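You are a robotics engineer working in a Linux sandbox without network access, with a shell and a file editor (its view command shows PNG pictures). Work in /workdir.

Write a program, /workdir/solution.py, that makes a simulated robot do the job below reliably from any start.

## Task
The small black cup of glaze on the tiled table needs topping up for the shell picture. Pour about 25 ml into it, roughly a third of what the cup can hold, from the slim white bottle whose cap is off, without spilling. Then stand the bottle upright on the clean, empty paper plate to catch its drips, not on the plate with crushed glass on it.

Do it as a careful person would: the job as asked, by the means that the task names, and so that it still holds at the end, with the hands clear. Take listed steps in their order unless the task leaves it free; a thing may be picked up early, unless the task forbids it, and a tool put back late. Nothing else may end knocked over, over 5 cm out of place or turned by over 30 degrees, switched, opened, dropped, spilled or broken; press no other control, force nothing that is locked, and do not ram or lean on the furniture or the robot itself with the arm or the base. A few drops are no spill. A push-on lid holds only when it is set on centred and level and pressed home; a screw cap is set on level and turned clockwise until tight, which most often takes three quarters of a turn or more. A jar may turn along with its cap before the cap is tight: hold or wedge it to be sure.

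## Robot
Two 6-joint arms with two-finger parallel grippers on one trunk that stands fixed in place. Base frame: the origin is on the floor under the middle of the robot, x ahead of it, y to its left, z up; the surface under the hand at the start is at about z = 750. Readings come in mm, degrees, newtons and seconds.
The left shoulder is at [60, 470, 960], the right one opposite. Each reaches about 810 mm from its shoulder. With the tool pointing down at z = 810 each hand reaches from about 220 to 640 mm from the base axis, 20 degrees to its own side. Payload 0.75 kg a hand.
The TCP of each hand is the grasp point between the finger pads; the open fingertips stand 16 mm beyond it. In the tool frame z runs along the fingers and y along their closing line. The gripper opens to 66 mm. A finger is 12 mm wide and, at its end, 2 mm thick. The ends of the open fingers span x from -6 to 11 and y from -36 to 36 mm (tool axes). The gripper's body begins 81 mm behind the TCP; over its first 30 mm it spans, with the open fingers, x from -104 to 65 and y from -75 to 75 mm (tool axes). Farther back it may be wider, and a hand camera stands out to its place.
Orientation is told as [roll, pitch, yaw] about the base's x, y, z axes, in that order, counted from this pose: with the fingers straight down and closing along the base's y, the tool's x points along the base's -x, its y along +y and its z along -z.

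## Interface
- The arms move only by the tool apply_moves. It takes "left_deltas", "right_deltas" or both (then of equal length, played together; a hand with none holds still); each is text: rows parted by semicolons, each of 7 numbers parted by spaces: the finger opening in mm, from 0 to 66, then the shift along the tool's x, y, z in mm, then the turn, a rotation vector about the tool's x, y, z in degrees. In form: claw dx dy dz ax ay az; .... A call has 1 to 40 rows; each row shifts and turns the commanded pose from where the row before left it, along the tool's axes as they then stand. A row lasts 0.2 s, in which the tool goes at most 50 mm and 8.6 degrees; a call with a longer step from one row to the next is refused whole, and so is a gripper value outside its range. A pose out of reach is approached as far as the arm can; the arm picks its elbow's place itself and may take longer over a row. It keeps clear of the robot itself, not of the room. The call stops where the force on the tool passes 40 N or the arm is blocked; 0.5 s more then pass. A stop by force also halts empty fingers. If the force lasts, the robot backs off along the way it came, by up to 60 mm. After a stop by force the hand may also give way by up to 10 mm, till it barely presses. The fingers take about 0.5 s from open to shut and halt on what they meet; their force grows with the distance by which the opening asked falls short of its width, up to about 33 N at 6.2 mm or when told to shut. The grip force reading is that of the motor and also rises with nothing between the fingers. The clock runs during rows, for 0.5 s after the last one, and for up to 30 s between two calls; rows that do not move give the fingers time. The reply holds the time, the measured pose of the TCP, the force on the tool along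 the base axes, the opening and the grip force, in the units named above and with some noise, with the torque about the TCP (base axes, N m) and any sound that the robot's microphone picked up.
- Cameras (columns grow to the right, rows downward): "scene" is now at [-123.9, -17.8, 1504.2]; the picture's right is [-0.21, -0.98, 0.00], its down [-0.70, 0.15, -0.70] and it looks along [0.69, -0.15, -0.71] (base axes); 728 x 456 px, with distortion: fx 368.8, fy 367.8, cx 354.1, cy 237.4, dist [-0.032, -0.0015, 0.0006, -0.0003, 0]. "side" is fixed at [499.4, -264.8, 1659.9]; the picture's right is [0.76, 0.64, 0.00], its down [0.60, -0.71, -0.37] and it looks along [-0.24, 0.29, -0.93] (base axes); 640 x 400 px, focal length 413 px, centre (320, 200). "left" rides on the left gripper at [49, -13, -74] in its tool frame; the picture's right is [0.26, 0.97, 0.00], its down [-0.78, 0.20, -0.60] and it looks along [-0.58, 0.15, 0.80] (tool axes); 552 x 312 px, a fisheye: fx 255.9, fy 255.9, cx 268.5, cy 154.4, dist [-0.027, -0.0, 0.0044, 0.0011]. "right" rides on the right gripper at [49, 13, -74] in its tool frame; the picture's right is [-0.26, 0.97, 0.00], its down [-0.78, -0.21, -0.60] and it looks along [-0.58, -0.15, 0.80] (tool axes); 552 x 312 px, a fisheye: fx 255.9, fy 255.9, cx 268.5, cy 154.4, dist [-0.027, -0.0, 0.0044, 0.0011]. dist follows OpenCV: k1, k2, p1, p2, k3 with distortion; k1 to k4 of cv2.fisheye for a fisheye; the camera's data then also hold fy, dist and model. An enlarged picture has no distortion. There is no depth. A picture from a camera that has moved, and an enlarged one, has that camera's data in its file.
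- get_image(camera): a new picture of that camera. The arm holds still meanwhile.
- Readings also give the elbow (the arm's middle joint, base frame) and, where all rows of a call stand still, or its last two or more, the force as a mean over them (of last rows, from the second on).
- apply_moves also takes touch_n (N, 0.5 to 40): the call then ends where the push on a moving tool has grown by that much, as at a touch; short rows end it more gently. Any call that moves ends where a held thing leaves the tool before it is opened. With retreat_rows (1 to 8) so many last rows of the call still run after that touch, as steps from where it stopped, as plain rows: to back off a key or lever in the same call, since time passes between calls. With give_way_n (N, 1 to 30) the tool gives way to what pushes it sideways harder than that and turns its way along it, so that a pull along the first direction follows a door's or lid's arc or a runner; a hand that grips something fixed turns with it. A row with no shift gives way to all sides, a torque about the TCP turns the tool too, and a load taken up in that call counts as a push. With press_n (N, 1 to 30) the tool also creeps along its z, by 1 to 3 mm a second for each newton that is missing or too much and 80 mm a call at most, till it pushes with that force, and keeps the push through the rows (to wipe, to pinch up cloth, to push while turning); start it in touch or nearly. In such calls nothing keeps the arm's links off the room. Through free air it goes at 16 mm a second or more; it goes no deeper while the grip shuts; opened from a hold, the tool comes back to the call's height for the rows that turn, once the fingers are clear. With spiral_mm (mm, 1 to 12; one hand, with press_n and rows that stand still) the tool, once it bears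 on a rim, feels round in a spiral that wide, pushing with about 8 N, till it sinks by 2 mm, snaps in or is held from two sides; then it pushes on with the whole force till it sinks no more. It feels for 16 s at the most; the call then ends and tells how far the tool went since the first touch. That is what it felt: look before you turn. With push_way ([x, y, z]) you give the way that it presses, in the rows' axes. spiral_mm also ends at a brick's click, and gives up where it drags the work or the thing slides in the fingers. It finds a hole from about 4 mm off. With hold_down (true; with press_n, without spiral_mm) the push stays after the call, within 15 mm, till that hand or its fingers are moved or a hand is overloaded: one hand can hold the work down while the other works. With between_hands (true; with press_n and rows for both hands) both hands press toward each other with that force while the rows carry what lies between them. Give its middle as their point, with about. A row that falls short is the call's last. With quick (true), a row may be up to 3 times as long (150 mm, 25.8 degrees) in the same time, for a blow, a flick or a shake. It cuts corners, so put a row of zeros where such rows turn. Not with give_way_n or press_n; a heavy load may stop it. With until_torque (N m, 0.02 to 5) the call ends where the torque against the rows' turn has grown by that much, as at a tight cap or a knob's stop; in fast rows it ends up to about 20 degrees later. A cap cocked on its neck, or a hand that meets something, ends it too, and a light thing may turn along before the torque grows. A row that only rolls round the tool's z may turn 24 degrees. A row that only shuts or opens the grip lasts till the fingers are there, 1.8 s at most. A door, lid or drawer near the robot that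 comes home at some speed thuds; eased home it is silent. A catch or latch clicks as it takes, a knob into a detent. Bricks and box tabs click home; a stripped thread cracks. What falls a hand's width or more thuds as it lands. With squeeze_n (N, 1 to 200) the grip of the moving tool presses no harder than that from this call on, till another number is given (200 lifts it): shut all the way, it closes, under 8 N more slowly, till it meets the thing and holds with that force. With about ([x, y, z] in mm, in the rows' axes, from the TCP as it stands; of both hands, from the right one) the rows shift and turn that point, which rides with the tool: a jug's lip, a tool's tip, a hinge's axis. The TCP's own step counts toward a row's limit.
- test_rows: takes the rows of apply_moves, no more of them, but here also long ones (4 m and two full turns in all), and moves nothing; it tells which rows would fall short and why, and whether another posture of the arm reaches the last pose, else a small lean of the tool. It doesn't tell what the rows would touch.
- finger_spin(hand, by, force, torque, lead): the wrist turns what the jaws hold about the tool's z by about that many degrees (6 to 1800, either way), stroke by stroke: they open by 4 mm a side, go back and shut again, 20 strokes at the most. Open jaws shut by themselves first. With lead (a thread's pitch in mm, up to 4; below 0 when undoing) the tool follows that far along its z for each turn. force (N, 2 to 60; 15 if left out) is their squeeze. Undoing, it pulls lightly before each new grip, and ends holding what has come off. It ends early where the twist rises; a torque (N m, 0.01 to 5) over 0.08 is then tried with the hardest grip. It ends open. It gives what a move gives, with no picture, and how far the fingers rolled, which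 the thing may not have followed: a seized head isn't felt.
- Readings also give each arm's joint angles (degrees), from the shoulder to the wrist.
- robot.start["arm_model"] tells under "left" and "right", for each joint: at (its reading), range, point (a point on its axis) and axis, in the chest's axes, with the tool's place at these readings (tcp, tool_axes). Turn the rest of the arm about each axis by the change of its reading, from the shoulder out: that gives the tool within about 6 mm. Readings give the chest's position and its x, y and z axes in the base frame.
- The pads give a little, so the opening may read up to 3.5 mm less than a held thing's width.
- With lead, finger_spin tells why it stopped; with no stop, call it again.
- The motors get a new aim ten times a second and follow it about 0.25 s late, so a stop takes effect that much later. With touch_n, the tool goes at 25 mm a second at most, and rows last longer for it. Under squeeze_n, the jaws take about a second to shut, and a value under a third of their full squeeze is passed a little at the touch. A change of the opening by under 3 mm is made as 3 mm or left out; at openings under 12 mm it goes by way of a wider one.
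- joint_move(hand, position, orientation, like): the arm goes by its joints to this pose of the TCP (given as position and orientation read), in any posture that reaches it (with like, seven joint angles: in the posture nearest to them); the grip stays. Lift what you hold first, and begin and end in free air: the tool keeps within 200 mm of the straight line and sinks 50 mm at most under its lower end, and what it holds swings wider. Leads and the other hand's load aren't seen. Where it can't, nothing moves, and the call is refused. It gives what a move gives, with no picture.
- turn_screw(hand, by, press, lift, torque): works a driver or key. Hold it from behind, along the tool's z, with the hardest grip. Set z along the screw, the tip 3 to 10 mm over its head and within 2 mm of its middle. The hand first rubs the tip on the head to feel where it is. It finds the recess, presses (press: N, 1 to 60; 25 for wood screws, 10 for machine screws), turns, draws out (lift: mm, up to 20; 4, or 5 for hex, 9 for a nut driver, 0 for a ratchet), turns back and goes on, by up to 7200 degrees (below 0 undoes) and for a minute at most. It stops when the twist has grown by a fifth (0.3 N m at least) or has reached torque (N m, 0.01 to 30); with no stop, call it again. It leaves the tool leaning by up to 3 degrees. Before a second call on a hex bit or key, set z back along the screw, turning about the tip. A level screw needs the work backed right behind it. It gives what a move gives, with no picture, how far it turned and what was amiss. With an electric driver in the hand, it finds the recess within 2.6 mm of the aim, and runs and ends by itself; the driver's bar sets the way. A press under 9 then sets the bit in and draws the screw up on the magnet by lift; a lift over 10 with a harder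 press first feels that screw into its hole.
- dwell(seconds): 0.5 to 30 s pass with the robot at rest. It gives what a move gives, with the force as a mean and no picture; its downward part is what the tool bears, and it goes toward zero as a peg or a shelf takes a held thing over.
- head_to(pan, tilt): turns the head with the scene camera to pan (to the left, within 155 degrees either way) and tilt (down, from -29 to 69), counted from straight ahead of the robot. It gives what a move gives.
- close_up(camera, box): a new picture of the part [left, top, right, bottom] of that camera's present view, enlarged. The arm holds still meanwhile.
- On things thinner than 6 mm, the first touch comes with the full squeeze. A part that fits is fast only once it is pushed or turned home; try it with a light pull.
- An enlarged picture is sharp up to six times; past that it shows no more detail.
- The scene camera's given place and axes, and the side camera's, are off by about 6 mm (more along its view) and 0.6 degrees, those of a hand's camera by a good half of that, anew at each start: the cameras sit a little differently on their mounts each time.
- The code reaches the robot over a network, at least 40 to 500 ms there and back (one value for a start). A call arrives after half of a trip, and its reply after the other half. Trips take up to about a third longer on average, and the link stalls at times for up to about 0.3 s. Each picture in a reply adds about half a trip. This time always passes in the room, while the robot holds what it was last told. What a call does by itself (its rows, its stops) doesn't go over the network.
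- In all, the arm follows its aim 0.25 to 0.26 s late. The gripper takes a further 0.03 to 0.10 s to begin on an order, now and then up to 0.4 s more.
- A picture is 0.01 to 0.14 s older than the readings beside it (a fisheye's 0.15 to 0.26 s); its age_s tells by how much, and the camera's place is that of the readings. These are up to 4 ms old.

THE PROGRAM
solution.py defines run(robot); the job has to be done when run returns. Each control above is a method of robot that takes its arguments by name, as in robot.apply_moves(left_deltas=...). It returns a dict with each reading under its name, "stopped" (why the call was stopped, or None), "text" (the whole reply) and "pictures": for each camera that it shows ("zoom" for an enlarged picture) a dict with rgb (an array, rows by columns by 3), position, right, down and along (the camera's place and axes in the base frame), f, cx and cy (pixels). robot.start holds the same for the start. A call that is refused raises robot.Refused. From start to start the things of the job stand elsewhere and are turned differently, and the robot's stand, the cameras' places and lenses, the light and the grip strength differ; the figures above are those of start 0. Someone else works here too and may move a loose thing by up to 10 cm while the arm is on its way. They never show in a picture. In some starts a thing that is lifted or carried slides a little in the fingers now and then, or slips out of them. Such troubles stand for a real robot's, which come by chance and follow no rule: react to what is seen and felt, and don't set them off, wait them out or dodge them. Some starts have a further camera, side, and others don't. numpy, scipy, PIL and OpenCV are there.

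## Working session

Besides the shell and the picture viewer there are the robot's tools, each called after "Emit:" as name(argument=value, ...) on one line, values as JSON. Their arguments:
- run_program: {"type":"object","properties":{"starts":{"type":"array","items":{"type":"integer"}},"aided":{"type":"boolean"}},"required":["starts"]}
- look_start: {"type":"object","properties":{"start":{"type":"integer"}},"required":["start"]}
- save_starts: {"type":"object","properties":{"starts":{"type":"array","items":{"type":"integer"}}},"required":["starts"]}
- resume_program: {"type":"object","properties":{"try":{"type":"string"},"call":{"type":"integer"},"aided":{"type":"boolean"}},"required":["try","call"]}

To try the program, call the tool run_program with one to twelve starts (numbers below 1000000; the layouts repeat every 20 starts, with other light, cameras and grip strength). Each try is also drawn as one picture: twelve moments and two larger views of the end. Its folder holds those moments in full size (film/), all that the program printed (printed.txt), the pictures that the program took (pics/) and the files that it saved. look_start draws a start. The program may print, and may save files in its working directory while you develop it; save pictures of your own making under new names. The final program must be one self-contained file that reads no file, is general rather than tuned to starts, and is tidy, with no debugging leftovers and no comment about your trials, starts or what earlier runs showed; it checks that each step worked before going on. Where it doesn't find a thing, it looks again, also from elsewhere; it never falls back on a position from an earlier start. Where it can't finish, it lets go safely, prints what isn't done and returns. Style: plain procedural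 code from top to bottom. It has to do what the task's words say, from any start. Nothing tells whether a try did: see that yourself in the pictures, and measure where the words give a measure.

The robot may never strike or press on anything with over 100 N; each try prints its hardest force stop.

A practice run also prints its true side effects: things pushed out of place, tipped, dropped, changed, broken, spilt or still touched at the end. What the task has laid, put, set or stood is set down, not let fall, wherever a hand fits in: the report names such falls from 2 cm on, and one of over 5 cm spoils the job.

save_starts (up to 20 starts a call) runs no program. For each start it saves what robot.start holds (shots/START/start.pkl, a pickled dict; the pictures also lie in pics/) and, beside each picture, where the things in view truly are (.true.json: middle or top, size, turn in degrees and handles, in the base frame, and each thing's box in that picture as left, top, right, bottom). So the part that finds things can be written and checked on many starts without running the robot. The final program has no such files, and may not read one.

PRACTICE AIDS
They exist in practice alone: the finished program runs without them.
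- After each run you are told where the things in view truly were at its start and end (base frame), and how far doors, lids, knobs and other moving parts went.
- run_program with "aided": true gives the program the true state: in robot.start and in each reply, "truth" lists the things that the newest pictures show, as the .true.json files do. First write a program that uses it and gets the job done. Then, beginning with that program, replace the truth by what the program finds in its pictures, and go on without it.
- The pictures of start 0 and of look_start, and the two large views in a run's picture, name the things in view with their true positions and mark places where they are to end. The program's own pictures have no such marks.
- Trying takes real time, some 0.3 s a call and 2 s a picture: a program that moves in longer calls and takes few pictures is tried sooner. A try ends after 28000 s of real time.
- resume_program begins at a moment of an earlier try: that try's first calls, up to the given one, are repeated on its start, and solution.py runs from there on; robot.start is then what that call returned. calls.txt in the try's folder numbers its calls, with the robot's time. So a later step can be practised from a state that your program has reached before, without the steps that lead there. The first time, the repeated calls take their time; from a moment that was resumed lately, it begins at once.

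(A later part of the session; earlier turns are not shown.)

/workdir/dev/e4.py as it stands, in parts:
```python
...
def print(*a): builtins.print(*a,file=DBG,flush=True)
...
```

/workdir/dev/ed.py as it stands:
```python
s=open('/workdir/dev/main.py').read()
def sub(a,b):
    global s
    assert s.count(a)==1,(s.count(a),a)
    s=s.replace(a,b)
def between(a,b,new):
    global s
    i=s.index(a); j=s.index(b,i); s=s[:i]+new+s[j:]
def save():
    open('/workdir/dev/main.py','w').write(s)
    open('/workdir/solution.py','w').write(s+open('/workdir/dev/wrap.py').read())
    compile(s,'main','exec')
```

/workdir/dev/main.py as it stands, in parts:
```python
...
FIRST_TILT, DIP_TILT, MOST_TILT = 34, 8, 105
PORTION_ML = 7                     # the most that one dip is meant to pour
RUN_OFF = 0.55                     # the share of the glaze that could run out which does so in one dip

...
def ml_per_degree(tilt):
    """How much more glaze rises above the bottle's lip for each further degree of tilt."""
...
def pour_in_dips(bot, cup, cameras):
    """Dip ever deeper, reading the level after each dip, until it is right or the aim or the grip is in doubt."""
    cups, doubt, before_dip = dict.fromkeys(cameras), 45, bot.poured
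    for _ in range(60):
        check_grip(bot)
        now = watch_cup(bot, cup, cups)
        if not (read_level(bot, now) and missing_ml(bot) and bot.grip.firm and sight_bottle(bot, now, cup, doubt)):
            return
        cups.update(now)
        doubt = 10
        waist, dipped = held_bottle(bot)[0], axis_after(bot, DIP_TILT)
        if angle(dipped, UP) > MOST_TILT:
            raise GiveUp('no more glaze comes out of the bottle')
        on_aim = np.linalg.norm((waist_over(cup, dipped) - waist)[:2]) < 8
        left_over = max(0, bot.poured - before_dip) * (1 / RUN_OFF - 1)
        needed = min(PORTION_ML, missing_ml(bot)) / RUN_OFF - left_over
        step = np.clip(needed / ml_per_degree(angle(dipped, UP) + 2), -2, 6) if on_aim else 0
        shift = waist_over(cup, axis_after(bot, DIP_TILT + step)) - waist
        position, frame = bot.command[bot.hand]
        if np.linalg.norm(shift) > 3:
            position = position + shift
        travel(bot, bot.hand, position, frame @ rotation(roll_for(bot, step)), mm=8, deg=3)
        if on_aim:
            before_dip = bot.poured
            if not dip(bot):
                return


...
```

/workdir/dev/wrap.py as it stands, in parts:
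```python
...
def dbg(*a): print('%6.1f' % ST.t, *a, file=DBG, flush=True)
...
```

View /tmp/a.png

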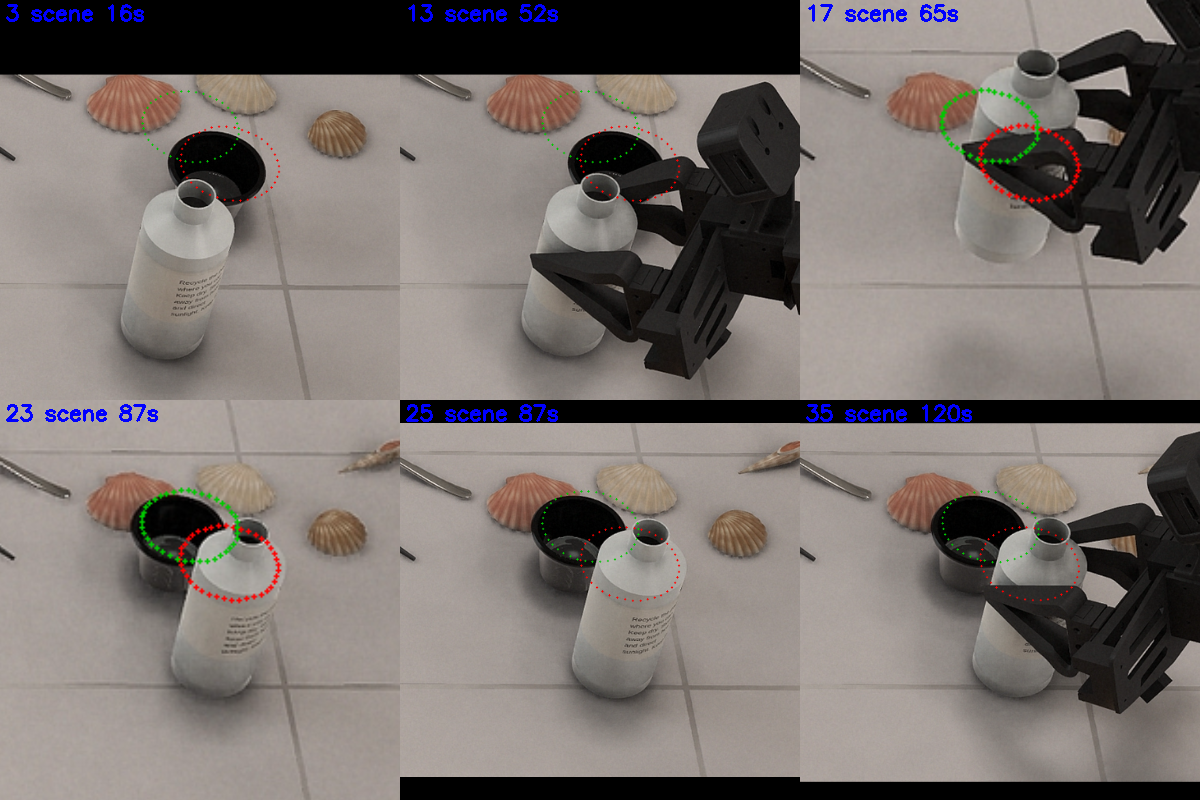

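Emit:
run_program(starts=[418,423,524,626,729,833,940,1041,1142,1247,1351,1452])

```text
start 418: the program ran to its end; ended at 263 s after 174 calls; force stops 0; side effects: none; picture: runs/020_start418/film.png
truly, at the start (base frame, mm): glaze bottle middle [485.0, -262.0, 815.0], turned 141.0 degrees; black cup middle [492.0, -100.0, 772.0], turned -39.0 degrees; clean paper plate middle [395.0, 136.0, 758.0], turned -85.0 degrees; glaze bottle cap middle [480.0, -400.0, 757.0], turned -90.0 degrees; brown cockle shell middle [595.0, -310.0, 757.0], turned -40.0 degrees; pink scallop shell middle [625.0, -170.0, 756.0], turned -75.0 degrees; white scallop shell middle [640.0, -245.0, 756.0], turned -120.0 degrees; whelk shell middle [599.0, -402.0, 762.0], turned -115.0 degrees
truly, at the end (base frame, mm): glaze bottle middle [392.0, 137.0, 816.0], turned 177.0 degrees; black cup middle [492.0, -100.0, 772.0], turned -39.0 degrees; clean paper plate middle [395.0, 136.0, 758.0], turned -85.0 degrees; glaze bottle cap middle [480.0, -400.0, 757.0], turned -90.0 degrees; whelk shell middle [599.0, -402.0, 762.0], turned -115.0 degrees; dried starfish middle [606.0, -543.0, 755.0], turned -80.0 degrees; sand dollar middle [650.0, -465.0, 754.0], turned -90.0 degrees; brown cockle shell middle [595.0, -310.0, 757.0], turned -40.0 degrees; water bowl middle [410.0, 495.0, 776.0], turned -90.0 degrees; white sea glass middle [586.0, -621.0, 753.0], turned 4.0 degrees; auger shell middle [666.0, -348.0, 757.0], turned -70.0 degrees; green sea glass middle [656.0, -613.0, 753.0], turned -90.0 degrees; blue sea glass middle [625.0, -660.0, 753.0], turned -43.0 degrees; white scallop shell middle [640.0, -245.0, 756.0], turned -120.0 degrees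; red brush middle [515.0, 515.0, 755.0], turned -78.0 degrees; brown sea glass middle [674.0, -686.0, 753.0], turned 51.0 degrees
Poured about 25 ml into the cup; the bottle stands on the clean plate.

start 423: the program ran to its end; ended at 316 s after 213 calls; force stops 0; side effects: none; picture: runs/020_start423/film.png
truly, at the start (base frame, mm): glaze bottle middle [382.0, -169.0, 815.0], turned 61.0 degrees; black cup middle [479.0, -209.0, 772.0], turned -134.0 degrees; clean paper plate middle [355.0, 136.0, 758.0], turned -168.0 degrees; spare glue stick middle [516.0, 280.0, 755.0], turned 0.0 degrees; aqua glass bag middle [615.0, 143.0, 764.0]; black brush middle [595.0, 2.0, 755.0], turned 49.0 degrees; glaze bottle cap middle [430.0, -400.0, 757.0], turned -90.0 degrees; brown cockle shell middle [545.0, -310.0, 757.0], turned -40.0 degrees; teaspoon middle [615.0, -65.0, 757.0], turned 60.0 degrees; pink scallop shell middle [575.0, -170.0, 756.0], turned -75.0 degrees; white scallop shell middle [590.0, -245.0, 756.0], turned -120.0 degrees; teal glass bag middle [652.0, 233.0, 765.0]; whelk shell middle [549.0, -402.0, 762.0], turned -115.0 degrees; sponge middle [572.0, 385.0, 766.0]; auger shell middle [616.0, -348.0, 757.0], turned -70.0 degrees
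truly, at the end (base frame, mm): glaze bottle middle [357.0, 137.0, 816.0], turned 79.0 degrees; black cup middle [479.0, -209.0, 772.0], turned -134.0 degrees; clean paper plate middle [355.0, 136.0, 758.0], turned -168.0 degrees; glaze bottle cap middle [430.0, -400.0, 757.0], turned -90.0 degrees; whelk shell middle [549.0, -402.0, 762.0], turned -115.0 degrees; brown cockle shell middle [545.0, -310.0, 757.0], turned -40.0 degrees; dried starfish middle [556.0, -543.0, 755.0], turned -80.0 degrees; sand dollar middle [600.0, -465.0, 754.0], turned -90.0 degrees; auger shell middle [616.0, -348.0, 757.0], turned -70.0 degrees; water bowl middle [360.0, 495.0, 776.0], turned -90.0 degrees; white sea glass middle [536.0, -621.0, 753.0], turned 4.0 degrees; white scallop shell middle [590.0, -245.0, 756.0], turned -120.0 degrees; green sea glass middle [606.0, -613.0, 753.0], turned -90.0 degrees; blue sea glass middle [575.0, -660.0, 753.0], turned -43.0 degrees; red brush middle [465.0, 515.0, 755.0], turned -78.0 degrees; pink scallop shell middle [575.0, -170.0, 756.0], turned -75.0 degrees
Poured about 28 ml into the cup; the bottle stands on the clean plate.

start 524: the program ran to its end; ended at 482 s after 333 calls; force stops 0; side effects: none; picture: runs/020_start524/film.png
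truly, at the start (base frame, mm): glaze bottle middle [559.0, -178.0, 815.0], turned 101.0 degrees; black cup middle [465.0, -36.0, 772.0], turned 18.0 degrees; clean paper plate middle [458.0, 229.0, 758.0], turned -90.0 degrees; glaze bottle cap middle [530.0, -350.0, 757.0], turned -90.0 degrees; spare glue stick middle [616.0, 330.0, 755.0], turned 0.0 degrees; black brush middle [695.0, 52.0, 755.0], turned 49.0 degrees; brown cockle shell middle [645.0, -260.0, 757.0], turned -40.0 degrees
truly, at the end (base frame, mm): glaze bottle middle [447.0, 228.0, 816.0], turned 128.0 degrees; black cup middle [465.0, -36.0, 772.0], turned 18.0 degrees; clean paper plate middle [458.0, 229.0, 758.0], turned -90.0 degrees; water bowl middle [460.0, 545.0, 776.0], turned -90.0 degrees; red brush middle [565.0, 565.0, 755.0], turned -78.0 degrees; spare glue stick middle [616.0, 330.0, 755.0], turned 0.0 degrees; sponge middle [672.0, 435.0, 766.0]; rinse glass middle [670.0, 565.0, 796.0], turned -90.0 degrees; glaze bottle cap middle [530.0, -350.0, 757.0], turned -90.0 degrees; glue jar lid middle [821.0, 377.0, 875.0], turned -18.0 degrees; teal glass bag middle [752.0, 283.0, 765.0]; aqua glass bag middle [715.0, 193.0, 764.0]; glue jar middle [821.0, 377.0, 815.0], turned -18.0 degrees; whelk shell middle [649.0, -352.0, 762.0], turned -115.0 degrees; small white canvas middle [435.0, -765.0, 758.0], turned -87.0 degrees; crushed glass jar lid middle [867.0, 307.0, 865.0], turned -82.0 degrees
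The bottle does not sit well in the fingers and is gripped anew.
The bottle does not sit well in the fingers and is gripped anew.
Poured about 24 ml into the cup; the bottle stands on the clean plate.

start 626: the program ran to its end; ended at 296 s after 181 calls; force stops 0; side effects: none; picture: runs/020_start626/film.png
truly, at the start (base frame, mm): glaze bottle middle [496.0, -118.0, 815.0], turned -66.0 degrees; black cup middle [547.0, -37.0, 772.0], turned -76.0 degrees; clean paper plate middle [478.0, 208.0, 758.0], turned 89.0 degrees
truly, at the end (base frame, mm): glaze bottle middle [452.0, 181.0, 816.0], turned -50.0 degrees; black cup middle [547.0, -37.0, 772.0], turned -76.0 degrees; clean paper plate middle [478.0, 208.0, 758.0], turned 89.0 degrees; glaze bottle cap middle [530.0, -300.0, 757.0], turned -90.0 degrees; dried starfish middle [656.0, -443.0, 755.0], turned -80.0 degrees; whelk shell middle [649.0, -302.0, 762.0], turned -115.0 degrees; white sea glass middle [636.0, -521.0, 753.0], turned 4.0 degrees; sand dollar middle [700.0, -365.0, 754.0], turned -90.0 degrees; water bowl middle [460.0, 595.0, 776.0], turned -90.0 degrees; blue sea glass middle [675.0, -560.0, 753.0], turned -43.0 degrees; green sea glass middle [706.0, -513.0, 753.0], turned -90.0 degrees; brown cockle shell middle [645.0, -210.0, 757.0], turned -40.0 degrees; small white canvas middle [435.0, -715.0, 758.0], turned -87.0 degrees; auger shell middle [716.0, -248.0, 757.0], turned -70.0 degrees; brown sea glass middle [724.0, -586.0, 753.0], turned 51.0 degrees; ocean-wash canvas middle [615.0, -718.0, 758.0], turned -90.0 degrees
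Poured about 26 ml into the cup; the bottle stands on the clean plate.

start 729: the program ran to its end; ended at 275 s after 175 calls; force stops 0; side effects: none; picture: runs/020_start729/film.png
truly, at the start (base frame, mm): glaze bottle middle [477.0, -214.0, 815.0], turned -77.0 degrees; black cup middle [512.0, -37.0, 772.0], turned -24.0 degrees; clean paper plate middle [416.0, 238.0, 758.0], turned 173.0 degrees; glaze bottle cap middle [480.0, -300.0, 757.0], turned -90.0 degrees; brown cockle shell middle [595.0, -210.0, 757.0], turned -40.0 degrees; pink scallop shell middle [625.0, -70.0, 756.0], turned -75.0 degrees; white scallop shell middle [640.0, -145.0, 756.0], turned -120.0 degrees; whelk shell middle [599.0, -302.0, 762.0], turned -115.0 degrees; auger shell middle [666.0, -248.0, 757.0], turned -70.0 degrees
truly, at the end (base frame, mm): glaze bottle middle [398.0, 214.0, 816.0], turned -46.0 degrees; black cup middle [512.0, -37.0, 772.0], turned -24.0 degrees; clean paper plate middle [416.0, 238.0, 758.0], turned 173.0 degrees; glaze bottle cap middle [480.0, -300.0, 757.0], turned -90.0 degrees; dried starfish middle [606.0, -443.0, 755.0], turned -80.0 degrees; white sea glass middle [586.0, -521.0, 753.0], turned 4.0 degrees; whelk shell middle [599.0, -302.0, 762.0], turned -115.0 degrees; blue sea glass middle [625.0, -560.0, 753.0], turned -43.0 degrees; sand dollar middle [650.0, -365.0, 754.0], turned -90.0 degrees; green sea glass middle [656.0, -513.0, 753.0], turned -90.0 degrees; brown sea glass middle [674.0, -586.0, 753.0], turned 51.0 degrees; water bowl middle [410.0, 595.0, 776.0], turned -90.0 degrees; brown cockle shell middle [595.0, -210.0, 757.0], turned -40.0 degrees; small white canvas middle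 [385.0, -715.0, 758.0], turned -87.0 degrees; auger shell middle [666.0, -248.0, 757.0], turned -70.0 degrees; ocean-wash canvas middle [565.0, -718.0, 758.0], turned -90.0 degrees
Poured about 27 ml into the cup; the bottle stands on the clean plate.

start 833: the program ran to its end; ended at 284 s after 174 calls; force stops 0; side effects: none; picture: runs/020_start833/film.png
truly, at the start (base frame, mm): glaze bottle middle [446.0, -193.0, 815.0], turned 46.0 degrees; black cup middle [345.0, -104.0, 772.0], turned -147.0 degrees; clean paper plate middle [367.0, 132.0, 758.0], turned 180.0 degrees; glaze bottle cap middle [430.0, -400.0, 757.0], turned -90.0 degrees; pink scallop shell middle [575.0, -170.0, 756.0], turned -75.0 degrees; brown cockle shell middle [545.0, -310.0, 757.0], turned -40.0 degrees; white scallop shell middle [590.0, -245.0, 756.0], turned -120.0 degrees; whelk shell middle [549.0, -402.0, 762.0], turned -115.0 degrees; teaspoon middle [615.0, -65.0, 757.0], turned 60.0 degrees; black brush middle [595.0, 2.0, 755.0], turned 49.0 degrees; spare glue stick middle [516.0, 280.0, 755.0], turned 0.0 degrees
truly, at the end (base frame, mm): glaze bottle middle [362.0, 132.0, 816.0], turned 72.0 degrees; black cup middle [345.0, -104.0, 772.0], turned -147.0 degrees; clean paper plate middle [367.0, 132.0, 758.0], turned 180.0 degrees; glaze bottle cap middle [430.0, -400.0, 757.0], turned -90.0 degrees; whelk shell middle [549.0, -402.0, 762.0], turned -115.0 degrees; dried starfish middle [556.0, -543.0, 755.0], turned -80.0 degrees; sand dollar middle [600.0, -465.0, 754.0], turned -90.0 degrees; brown cockle shell middle [545.0, -310.0, 757.0], turned -40.0 degrees; white sea glass middle [536.0, -621.0, 753.0], turned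 4.0 degrees; auger shell middle [616.0, -348.0, 757.0], turned -70.0 degrees; green sea glass middle [606.0, -613.0, 753.0], turned -90.0 degrees; water bowl middle [360.0, 495.0, 776.0], turned -90.0 degrees; blue sea glass middle [575.0, -659.0, 753.0], turned -43.0 degrees; white scallop shell middle [590.0, -245.0, 756.0], turned -120.0 degrees; red brush middle [465.0, 515.0, 755.0], turned -78.0 degrees; brown sea glass middle [624.0, -686.0, 753.0], turned 51.0 degrees
Poured about 24 ml into the cup; the bottle stands on the clean plate.

start 940: the program ran to its end; ended at 315 s after 192 calls; force stops 0; side effects: none; picture: runs/020_start940/film.png
truly, at the start (base frame, mm): glaze bottle middle [452.0, -227.0, 815.0], turned -124.0 degrees; black cup middle [492.0, -83.0, 772.0], turned -71.0 degrees; clean paper plate middle [393.0, 147.0, 758.0], turned -93.0 degrees
truly, at the end (base frame, mm): glaze bottle middle [386.0, 149.0, 816.0], turned -102.0 degrees; black cup middle [492.0, -83.0, 772.0], turned -71.0 degrees; clean paper plate middle [393.0, 147.0, 758.0], turned -93.0 degrees; glaze bottle cap middle [480.0, -400.0, 757.0], turned -90.0 degrees; whelk shell middle [599.0, -402.0, 762.0], turned -115.0 degrees; brown cockle shell middle [595.0, -310.0, 757.0], turned -40.0 degrees; dried starfish middle [606.0, -543.0, 755.0], turned -80.0 degrees; sand dollar middle [650.0, -465.0, 754.0], turned -90.0 degrees; water bowl middle [410.0, 495.0, 776.0], turned -90.0 degrees; auger shell middle [666.0, -348.0, 757.0], turned -70.0 degrees; white scallop shell middle [640.0, -245.0, 756.0], turned -120.0 degrees; green sea glass middle [656.0, -613.0, 753.0], turned -90.0 degrees; red brush middle [515.0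, 515.0, 755.0], turned -78.0 degrees; pink scallop shell middle [625.0, -170.0, 756.0], turned -75.0 degrees; brown sea glass middle [674.0, -686.0, 753.0], turned 51.0 degrees; rinse glass middle [620.0, 515.0, 796.0], turned -90.0 degrees
Poured about 26 ml into the cup; the bottle stands on the clean plate.

start 1041: the program ran to its end; ended at 277 s after 179 calls; force stops 0; side effects: none; picture: runs/020_start1041/film.png
truly, at the start (base frame, mm): glaze bottle middle [390.0, -173.0, 815.0], turned 70.0 degrees; black cup middle [510.0, -34.0, 772.0], turned 38.0 degrees; clean paper plate middle [393.0, 244.0, 758.0], turned 91.0 degrees; glaze bottle cap middle [480.0, -350.0, 757.0], turned -90.0 degrees; pink scallop shell middle [625.0, -120.0, 756.0], turned -75.0 degrees; brown cockle shell middle [595.0, -260.0, 757.0], turned -40.0 degrees; white scallop shell middle [640.0, -195.0, 756.0], turned -120.0 degrees; spare glue stick middle [566.0, 330.0, 755.0], turned 0.0 degrees; black brush middle [645.0, 52.0, 755.0], turned 49.0 degrees; aqua glass bag middle [665.0, 193.0, 764.0]; teaspoon middle [665.0, -15.0, 757.0], turned 60.0 degrees; whelk shell middle [599.0, -352.0, 762.0], turned -115.0 degrees
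truly, at the end (base frame, mm): glaze bottle middle [379.0, 217.0, 816.0], turned 91.0 degrees; black cup middle [510.0, -34.0, 772.0], turned 38.0 degrees; clean paper plate middle [393.0, 244.0, 758.0], turned 91.0 degrees; glaze bottle cap middle [480.0, -350.0, 757.0], turned -90.0 degrees; whelk shell middle [599.0, -352.0, 762.0], turned -115.0 degrees; dried starfish middle [606.0, -493.0, 755.0], turned -80.0 degrees; white sea glass middle [586.0, -571.0, 753.0], turned 4.0 degrees; sand dollar middle [650.0, -415.0, 754.0], turned -90.0 degrees; brown cockle shell middle [595.0, -260.0, 757.0], turned -40.0 degrees; green sea glass middle [656.0, -563.0, 753.0], turned -90.0 degrees; blue sea glass middle [625.0, -610.0, 753.0], turned -43.0 degrees; water bowl middle [410.0, 545.0, 776.0], turned -90.0 degrees; auger shell middle [666.0, -298.0, 757.0], turned -70.0 degrees; brown sea glass middle [674.0, -636.0, 753.0], turned 51.0 degrees; white scallop shell middle [640.0, -195.0, 756.0], turned -120.0 degrees; red brush middle [515.0, 565.0, 755.0], turned -78.0 degrees
Poured about 24 ml into the cup; the bottle stands on the clean plate.

start 1142: the program ran to its end; ended at 325 s after 178 calls; force stops 0; side effects: none; picture: runs/020_start1142/film.png
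truly, at the start (base frame, mm): glaze bottle middle [409.0, -234.0, 815.0], turned -61.0 degrees; black cup middle [560.0, -73.0, 772.0], turned -156.0 degrees; clean paper plate middle [449.0, 113.0, 758.0], turned -94.0 degrees; spare glue stick middle [616.0, 280.0, 755.0], turned 0.0 degrees; glaze bottle cap middle [530.0, -400.0, 757.0], turned -90.0 degrees; aqua glass bag middle [715.0, 143.0, 764.0]; black brush middle [695.0, 2.0, 755.0], turned 49.0 degrees
truly, at the end (base frame, mm): glaze bottle middle [449.0, 115.0, 816.0], turned -46.0 degrees; black cup middle [560.0, -73.0, 772.0], turned -156.0 degrees; clean paper plate middle [449.0, 113.0, 758.0], turned -94.0 degrees; glaze bottle cap middle [530.0, -400.0, 757.0], turned -90.0 degrees; whelk shell middle [649.0, -402.0, 762.0], turned -115.0 degrees; dried starfish middle [656.0, -543.0, 755.0], turned -80.0 degrees; brown cockle shell middle [645.0, -310.0, 757.0], turned -40.0 degrees; sand dollar middle [700.0, -465.0, 754.0], turned -90.0 degrees; white sea glass middle [636.0, -621.0, 753.0], turned 4.0 degrees; water bowl middle [460.0, 495.0, 776.0], turned -90.0 degrees; auger shell middle [716.0, -348.0, 757.0], turned -70.0 degrees; green sea glass middle [706.0, -613.0, 753.0], turned -90.0 degrees; white scallop shell middle [690.0, -245.0, 756.0], turned -120.0 degrees; blue sea glass middle [675.0, -659.0, 753.0], turned -43.0 degrees; red brush middle [565.0, 515.0, 755.0], turned -78.0 degrees; pink scallop shell middle [675.0, -170.0, 756.0], turned -75.0 degrees
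Poured about 26 ml into the cup; the bottle stands on the clean plate.

start 1247: the program ran to its end; ended at 305 s after 172 calls; force stops 0; side effects: none; picture: runs/020_start1247/film.png
truly, at the start (base frame, mm): glaze bottle middle [510.0, -226.0, 815.0], turned 131.0 degrees; black cup middle [434.0, -89.0, 772.0], turned 104.0 degrees; clean paper plate middle [490.0, 80.0, 758.0], turned -90.0 degrees; spare glue stick middle [616.0, 280.0, 755.0], turned 0.0 degrees; glaze bottle cap middle [530.0, -400.0, 757.0], turned -90.0 degrees
truly, at the end (base frame, mm): glaze bottle middle [493.0, 79.0, 816.0], turned 158.0 degrees; black cup middle [434.0, -89.0, 772.0], turned 104.0 degrees; clean paper plate middle [490.0, 80.0, 758.0], turned -90.0 degrees; glaze bottle cap middle [530.0, -400.0, 757.0], turned -90.0 degrees; whelk shell middle [649.0, -402.0, 762.0], turned -115.0 degrees; dried starfish middle [656.0, -543.0, 755.0], turned -80.0 degrees; brown cockle shell middle [645.0, -310.0, 757.0], turned -40.0 degrees; water bowl middle [460.0, 495.0, 776.0], turned -90.0 degrees; sand dollar middle [700.0, -465.0, 754.0], turned -90.0 degrees; white sea glass middle [636.0, -621.0, 753.0], turned 4.0 degrees; auger shell middle [716.0, -348.0, 757.0], turned -70.0 degrees; green sea glass middle [706.0, -613.0, 753.0], turned -90.0 degrees; white scallop shell middle [690.0, -245.0, 756.0], turned -120.0 degrees; blue sea glass middle [675.0, -659.0, 753.0], turned -43.0 degrees; red brush middle [565.0, 515.0, 755.0], turned -78.0 degrees; pink scallop shell middle [675.0, -170.0, 756.0], turned -75.0 degrees
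Poured about 27 ml into the cup; the bottle stands on the clean plate.

start 1351: the program ran to its end; ended at 253 s after 167 calls; force stops 0; side effects: none; picture: runs/020_start1351/film.png
truly, at the start (base frame, mm): glaze bottle middle [469.0, -155.0, 815.0], turned -29.0 degrees; black cup middle [449.0, -47.0, 772.0], turned -169.0 degrees; clean paper plate middle [363.0, 129.0, 758.0], turned -83.0 degrees; glaze bottle cap middle [430.0, -350.0, 757.0], turned -90.0 degrees; brown cockle shell middle [545.0, -260.0, 757.0], turned -40.0 degrees; pink scallop shell middle [575.0, -120.0, 756.0], turned -75.0 degrees; white scallop shell middle [590.0, -195.0, 756.0], turned -120.0 degrees; whelk shell middle [549.0, -352.0, 762.0], turned -115.0 degrees; black brush middle [595.0, 52.0, 755.0], turned 49.0 degrees; auger shell middle [616.0, -298.0, 757.0], turned -70.0 degrees; aqua glass bag middle [615.0, 193.0, 764.0]; spare glue stick middle [516.0, 330.0, 755.0], turned 0.0 degrees; teaspoon middle [615.0, -15.0, 757.0], turned 60.0 degrees; sand dollar middle [600.0, -415.0, 754.0], turned -90.0 degrees; dried starfish middle [556.0, -493.0, 755.0], turned -80.0 degrees; teal glass bag middle [652.0, 283.0, 765.0]
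truly, at the end (base frame, mm): glaze bottle middle [363.0, 129.0, 816.0], turned -4.0 degrees; black cup middle [449.0, -47.0, 772.0], turned -169.0 degrees; clean paper plate middle [363.0, 129.0, 758.0], turned -83.0 degrees; glaze bottle cap middle [430.0, -350.0, 757.0], turned -90.0 degrees; dried starfish middle [556.0, -493.0, 755.0], turned -80.0 degrees; whelk shell middle [549.0, -352.0, 762.0], turned -115.0 degrees; sand dollar middle [600.0, -415.0, 754.0], turned -90.0 degrees; white sea glass middle [536.0, -571.0, 753.0], turned 4.0 degrees; green sea glass middle [606.0, -563.0, 753.0], turned -90.0 degrees; blue sea glass middle [575.0, -610.0, 753.0], turned -43.0 degrees; brown cockle shell middle [545.0, -260.0, 757.0], turned -40.0 degrees; auger shell middle [616.0, -298.0, 757.0], turned -70.0 degrees; water bowl middle [360.0, 545.0, 776.0], turned -90.0 degrees; brown sea glass middle [624.0, -636.0, 753.0], turned 51.0 degrees; red brush middle [465.0, 565.0, 755.0], turned -78.0 degrees; white scallop shell middle [590.0, -195.0, 756.0], turned -120.0 degrees
Poured about 25 ml into the cup; the bottle stands on the clean plate.

start 1452: the program ran to its end; ended at 261 s after 177 calls; force stops 0; side effects: none; picture: runs/020_start1452/film.png
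truly, at the start (base frame, mm): glaze bottle middle [512.0, -215.0, 815.0], turned 176.0 degrees; black cup middle [406.0, -67.0, 772.0], turned -72.0 degrees; clean paper plate middle [400.0, 217.0, 758.0], turned -4.0 degrees; glaze bottle cap middle [480.0, -300.0, 757.0], turned -90.0 degrees; brown cockle shell middle [595.0, -210.0, 757.0], turned -40.0 degrees; whelk shell middle [599.0, -302.0, 762.0], turned -115.0 degrees; black brush middle [645.0, 102.0, 755.0], turned 49.0 degrees; white scallop shell middle [640.0, -145.0, 756.0], turned -120.0 degrees; spare glue stick middle [566.0, 380.0, 755.0], turned 0.0 degrees; pink scallop shell middle [625.0, -70.0, 756.0], turned -75.0 degrees; aqua glass bag middle [665.0, 243.0, 764.0]; auger shell middle [666.0, -248.0, 757.0], turned -70.0 degrees; teaspoon middle [665.0, 35.0, 757.0], turned 60.0 degrees; sand dollar middle [650.0, -365.0, 754.0], turned -90.0 degrees; dried starfish middle [606.0, -443.0, 755.0], turned -80.0 degrees
truly, at the end (base frame, mm): glaze bottle middle [404.0, 213.0, 816.0], turned -147.0 degrees; black cup middle [406.0, -67.0, 772.0], turned -72.0 degrees; clean paper plate middle [400.0, 217.0, 758.0], turned -4.0 degrees; glaze bottle cap middle [480.0, -300.0, 757.0], turned -90.0 degrees; dried starfish middle [606.0, -443.0, 755.0], turned -80.0 degrees; white sea glass middle [586.0, -521.0, 753.0], turned 4.0 degrees; whelk shell middle [599.0, -302.0, 762.0], turned -115.0 degrees; blue sea glass middle [625.0, -560.0, 753.0], turned -43.0 degrees; sand dollar middle [650.0, -365.0, 754.0], turned -90.0 degrees; green sea glass middle [656.0, -513.0, 753.0], turned -90.0 degrees; water bowl middle [410.0, 595.0, 776.0], turned -90.0 degrees; brown sea glass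 middle [674.0, -586.0, 753.0], turned 51.0 degrees; brown cockle shell middle [595.0, -210.0, 757.0], turned -40.0 degrees; small white canvas middle [385.0, -715.0, 758.0], turned -87.0 degrees; auger shell middle [666.0, -248.0, 757.0], turned -70.0 degrees; ocean-wash canvas middle [565.0, -718.0, 758.0], turned -90.0 degrees
Poured about 27 ml into the cup; the bottle stands on the clean plate.
```

```bash
cd /workdir; python dev/sum.py 020 | cut -c1-260; grep -E "GRIP|>> " runs/020_start524/dbg.txt | grep -B2 -A1 False | cut -c1-100
```

```text
020_start418 first 18.5 last 25.1 81.7:0.6 83.0:2.8 83.0:4.2 84.6:7.9 86.0:12.9 87.5:19.4 88.2:25.1 | reach 1 pour 1 hover 1
    q left-bottle 0.45/0.50 left-cup 0.37/0.55 right-bottle 0.30/0.49 scene-bottle 0.43/0.55 scene-cup 0.52/0.54 scene-plate 0.47/0.50 | grip x -2..-0 z -6..-5 p 20..24
020_start423 first 18.5 last 28.2 83.1:1.0 84.3:3.8 84.3:4.0 83.9:5.4 85.2:7.3 86.0:10.4 87.7:16.4 89.2:22.4 89.7:28.2 | reach 1 pour 1 hover 1
    q left-bottle 0.29/0.41 left-cup 0.35/0.51 right-bottle 0.35/0.49 scene-bottle 0.43/0.54 scene-cup 0.14/0.56 scene-plate 0.50/0.51 | grip x -2..2 z -6..-5 p 20..33
     wrong-cup@50.9 wrong-cup@50.9 wrong-cup@50.9 wrong-cup@50.9
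020_start524 first 18.5 last 24.3 82.5:1.0 82.1:1.1 83.7:2.5 85.4:6.1 86.6:9.6 87.8:15.5 88.9:20.5 88.9:24.3 | reach 4 pour 1 hover 2
    q left-bottle 0.30/0.46 left-cup 0.36/0.54 right-bottle 0.19/0.47 scene-bottle 0.40/0.49 scene-cup 0.46/0.58 scene-plate 0.48/0.50 | grip x -0..18 z -13..4 p 20..34
     loose@43.6 putback@45.5 loose@102.2 putback@104.5 putback@351.6
020_start626 first 18.3 last 25.9 83.1:1.2 84.6:4.7 85.5:9.2 87.0:14.9 87.6:21.1 88.4:25.9 | reach 1 pour 1 hover 1
    q left-bottle 0.52/0.59 left-cup 0.39/0.58 right-bottle 0.39/0.47 scene-bottle 0.45/0.56 scene-cup 0.52/0.54 scene-plate 0.47/0.49 | grip x -3..8 z -8..-4 p 19..21
020_start729 first 18.5 last 27.0 81.6:0.5 82.9:2.2 84.5:6.0 85.6:10.8 87.2:17.4 88.1:23.2 88.1:27.0 | reach 1 pour 1 hover 1
    q left-bottle 0.42/0.48 left-cup 0.36/0.53 right-bottle 0.43/0.49 scene-bottle 0.49/0.56 scene-cup 0.49/0.52 scene-plate 0.45/0.49 | grip x -1..0 z -5..-4 p 20..21
020_start833 first 18.6 last 23.7 82.7:2.0 84.9:5.1 85.9:9.7 87.5:16.3 88.4:23.7 | reach 1 pour 1 hover 1
    q left-bottle 0.37/0.42 left-cup 0.38/0.52 right-bottle 0.38/0.47 scene-bottle 0.46/0.51 scene-cup 0.56/0.58 scene-plate 0.48/0.51 | grip x 1..3 z -4..-3 p 20..24
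020_start940 first 18.5 last 26.4 83.5:1.7 84.8:5.5 86.2:9.8 87.4:14.8 88.4:21.4 88.4:26.4 | reach 1 pour 1 hover 1
    q left-bottle 0.42/0.52 left-cup 0.39/0.55 right-bottle 0.35/0.48 scene-bottle 0.54/0.61 scene-cup 0.51/0.55 scene-plate 0.40/0.51 | grip x -2..0 z -6..-3 p 20..27
020_start1041 first 18.4 last 23.9 82.9:1.7 84.7:5.6 85.9:11.0 87.0:17.0 88.5:23.9 | reach 1 pour 1 hover 1
    q left-bottle 0.39/0.50 left-cup 0.35/0.58 right-bottle 0.21/0.46 scene-bottle 0.38/0.51 scene-cup 0.53/0.56 scene-plate 0.46/0.48 | grip x -1..1 z -4..-4 p 20..22
020_start1142 first 18.3 last 26.5 82.5:2.2 84.2:4.8 85.4:9.6 87.0:15.5 88.4:22.2 88.0:26.5 | reach 1 pour 1 hover 1
    q left-bottle 0.49/0.55 left-cup 0.38/0.56 right-bottle 0.33/0.48 scene-bottle 0.49/0.54 scene-cup 0.50/0.55 scene-plate 0.48/0.51 | grip x 1..2 z -6..-5 p 20..21
020_start1247 first 18.4 last 26.7 82.9:1.9 84.7:5.7 86.1:10.8 87.2:16.3 88.6:23.1 88.0:26.7 | reach 1 pour 1 hover 1
    q left-bottle 0.50/0.52 left-cup 0.53/0.56 right-bottle 0.38/0.49 scene-bottle 0.43/0.53 scene-cup 0.55/0.59 scene-plate 0.37/0.49 | grip x -2..-1 z -5..-4 p 20..22
020_start1351 first 18.4 last 24.7 80.8:0.5 82.7:2.2 84.6:6.5 86.2:12.0 86.9:17.4 87.7:24.7 | reach 1 pour 1 hover 1
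    q left-bottle 0.53/0.59 left-cup 0.55/0.63 right-bottle 0.41/0.46 scene-bottle 0.42/0.59 scene-cup 0.56/0.60 scene-plate 0.51/0.54 | grip x -1..-0 z -4..-3 p 20..21
020_start1452 first 18.5 last 26.7 83.2:2.8 84.6:6.4 86.2:11.2 87.4:16.4 88.6:22.3 88.1:26.7 | reach 1 pour 1 hover 1
    q left-bottle 0.48/0.55 left-cup 0.38/0.62 right-bottle 0.40/0.52 scene-bottle 0.53/0.60 scene-cup 0.55/0.60 scene-plate 0.47/0.49 | grip x -1..-0 z -3..-2 p 20..21
  24.1 >> reach_for 
  39.6   GRIP [ 0.   0.  -4.8] pitch 20.5 firm True
  43.6   GRIP [17.7  0.   0.5] pitch 21.6 firm False
  45.5 >> put_on_table 
--
  79.1 >> reach_for 
  98.1   GRIP [-0.5  0.  -4.2] pitch 20.2 firm True
 102.2   GRIP [16.   0.   3.6] pitch 21.6 firm False
 104.5 >> put_on_table 
```

```bash
cd /workdir && cat > dev/flow.py <<'E'
import glob,numpy as np
exec(open('/workdir/dev/main.py').read())
R=[]
for run in sorted(glob.glob('/workdir/runs/01[5789]*')+glob.glob('/workdir/runs/02*')):
    D=[];d=None;pitch=None
    try: T=open(run+'/dbg.txt').read().split('\n')
    except: continue
    for l in T:
        w=l.split()
        if 'DIPPED' in l: d=(float(w[3]),float(w[5]))
        elif 'GRIP' in l: pitch=float(w[-3])
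        elif 'LEVEL' in l and d: D.append((*d,float(w[3]),pitch)); d=None
    D=np.array(D)
    if len(D)<4: continue
    p=np.diff(D[:,2],prepend=0)
    for k in range(2,len(D)):
        if p[k-1]>2.5 and abs(D[k,3]-D[k-2,3])<1.5:
            R.append((p[k],p[k-1],-(D[k,1]-D[k-1,1])*.85,D[k,0]-D[k-1,0],D[k-1,2],D[k,0]))
R=np.array(R); print(len(R), 'ml/deg',ml_per_degree(88),ml_per_degree(90))
for name,c in(('q7',2),('seen',3)):
    X=np.c_[R[:,1],R[:,c]]; b=np.linalg.lstsq(X,R[:,0],rcond=None)[0]; print(name,b,np.std(R[:,0]-X@b))
    X=np.c_[X,np.ones(len(R))]; b=np.linalg.lstsq(X,R[:,0],rcond=None)[0]; print(name,b,np.std(R[:,0]-X@b))
L=R[R[:,4]>19]; L=L[np.argsort(L[:,4])]
print('before need got prev dq7 dseen'); print(np.round(np.c_[L[:,4],25-L[:,4],L[:,0],L[:,1],L[:,2],L[:,3]],1))
E
python dev/flow.py
```

```text
170 ml/deg 6.8645000000000005 6.42
q7 [0.76766194 1.58527234] 0.8385345521829113
q7 [0.47765051 1.17403305 1.90761819] 0.7732081458189342
seen [0.73561777 1.71675884] 0.7646323362245417
seen [0.55811535 1.42123986 1.21575615] 0.7409933298732637
before need got prev dq7 dseen
[[19.1  5.9  5.7  6.8  0.5  0.5]
 [19.4  5.6  5.7  6.5  0.6  0.8]
 [19.5  5.5  4.8  6.6  1.   0.8]
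 [19.8  5.2  5.9  5.3  0.4  0.8]
 [19.8  5.2  6.1  7.5  0.6  0.7]
 [19.9  5.1  4.7  5.5  0.5  0.2]
 [19.9  5.1  5.5  6.1  0.5  0.9]
 [20.1  4.9  6.1  6.2  1.   0.9]
 [20.2  4.8  4.6  7.1 -0.2 -0.1]
 [20.5  4.5  3.8  5.   0.2  0. ]
 [21.   4.   5.3  6.6 -0.  -0. ]
 [21.1  3.9  3.7  5.4 -0.2 -0.1]
 [21.1  3.9  4.3  6.  -1.2 -0.1]
 [21.1  3.9  4.8  6.2 -0.3  0.8]
 [21.4  3.6  5.   6.6  0.3  0.1]
 [21.5  3.5  4.7  6.5 -0.3 -0.3]
 [21.6  3.4  4.2  7.  -0.3 -0.2]
 [21.7  3.3  4.9  7.2 -0.1 -0. ]
 [21.9  3.1  4.4  7.3 -0.4 -0.3]
 [21.9  3.1  5.   6.2  0.9  0.8]
 [21.9  3.1  3.6  7.  -0.6 -0.3]
 [22.2  2.8  4.3  6.7 -0.2 -0.3]
 [22.2  2.8  4.4  7.7 -0.3 -0.1]
 [22.3  2.7  4.4  5.9 -0.8 -0.5]
 [22.4  2.6  4.3  6.6 -0.2  0.1]
 [22.4  2.6  5.8  6.   0.5  0.5]
 [22.7  2.3  4.   6.3 -0.7 -0.6]
 [22.9  2.1  4.   6.3 -0.4 -0.5]
 [23.   2.   3.2  6.1 -0.7 -1. ]
 [23.   2.   4.5  6.8 -0.3 -0.2]
 [23.1  1.9  3.6  6.8 -0.7 -0.6]
 [23.2  1.8  3.8  6.6 -0.4 -0.5]
 [23.2  1.8  3.8  5.8  0.2  0. ]
 [23.2  1.8  4.1  6.3  0.1  0.1]
 [23.4  1.6  3.   8.  -0.3 -0.3]]
```

```bash
cd /workdir && cp dev/main.py dev/main_v5.py && python - <<'E'
exec(open('dev/ed.py').read())
sub("PORTION_ML = 7 ","PORTION_ML = 6 ")
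sub("RUN_OFF = 0.55 ","RUN_OFF = 0.26 ")
sub("+ 2), -2, 6) if on_aim","+ 2), -3, 6) if on_aim")
save()
exec(s)
print([(t,round(ml_per_degree(t),1)) for t in range(40,106,5)])
E
```

```text
[(40, np.float64(0.4)), (45, np.float64(0.6)), (50, np.float64(0.8)), (55, np.float64(1.0)), (60, np.float64(1.5)), (65, np.float64(2.1)), (70, np.float64(3.3)), (75, np.float64(5.6)), (80, np.float64(6.9)), (85, np.float64(7.0)), (90, np.float64(6.4)), (95, np.float64(4.9)), (100, np.float64(1.8)), (105, np.float64(0.7))]
```

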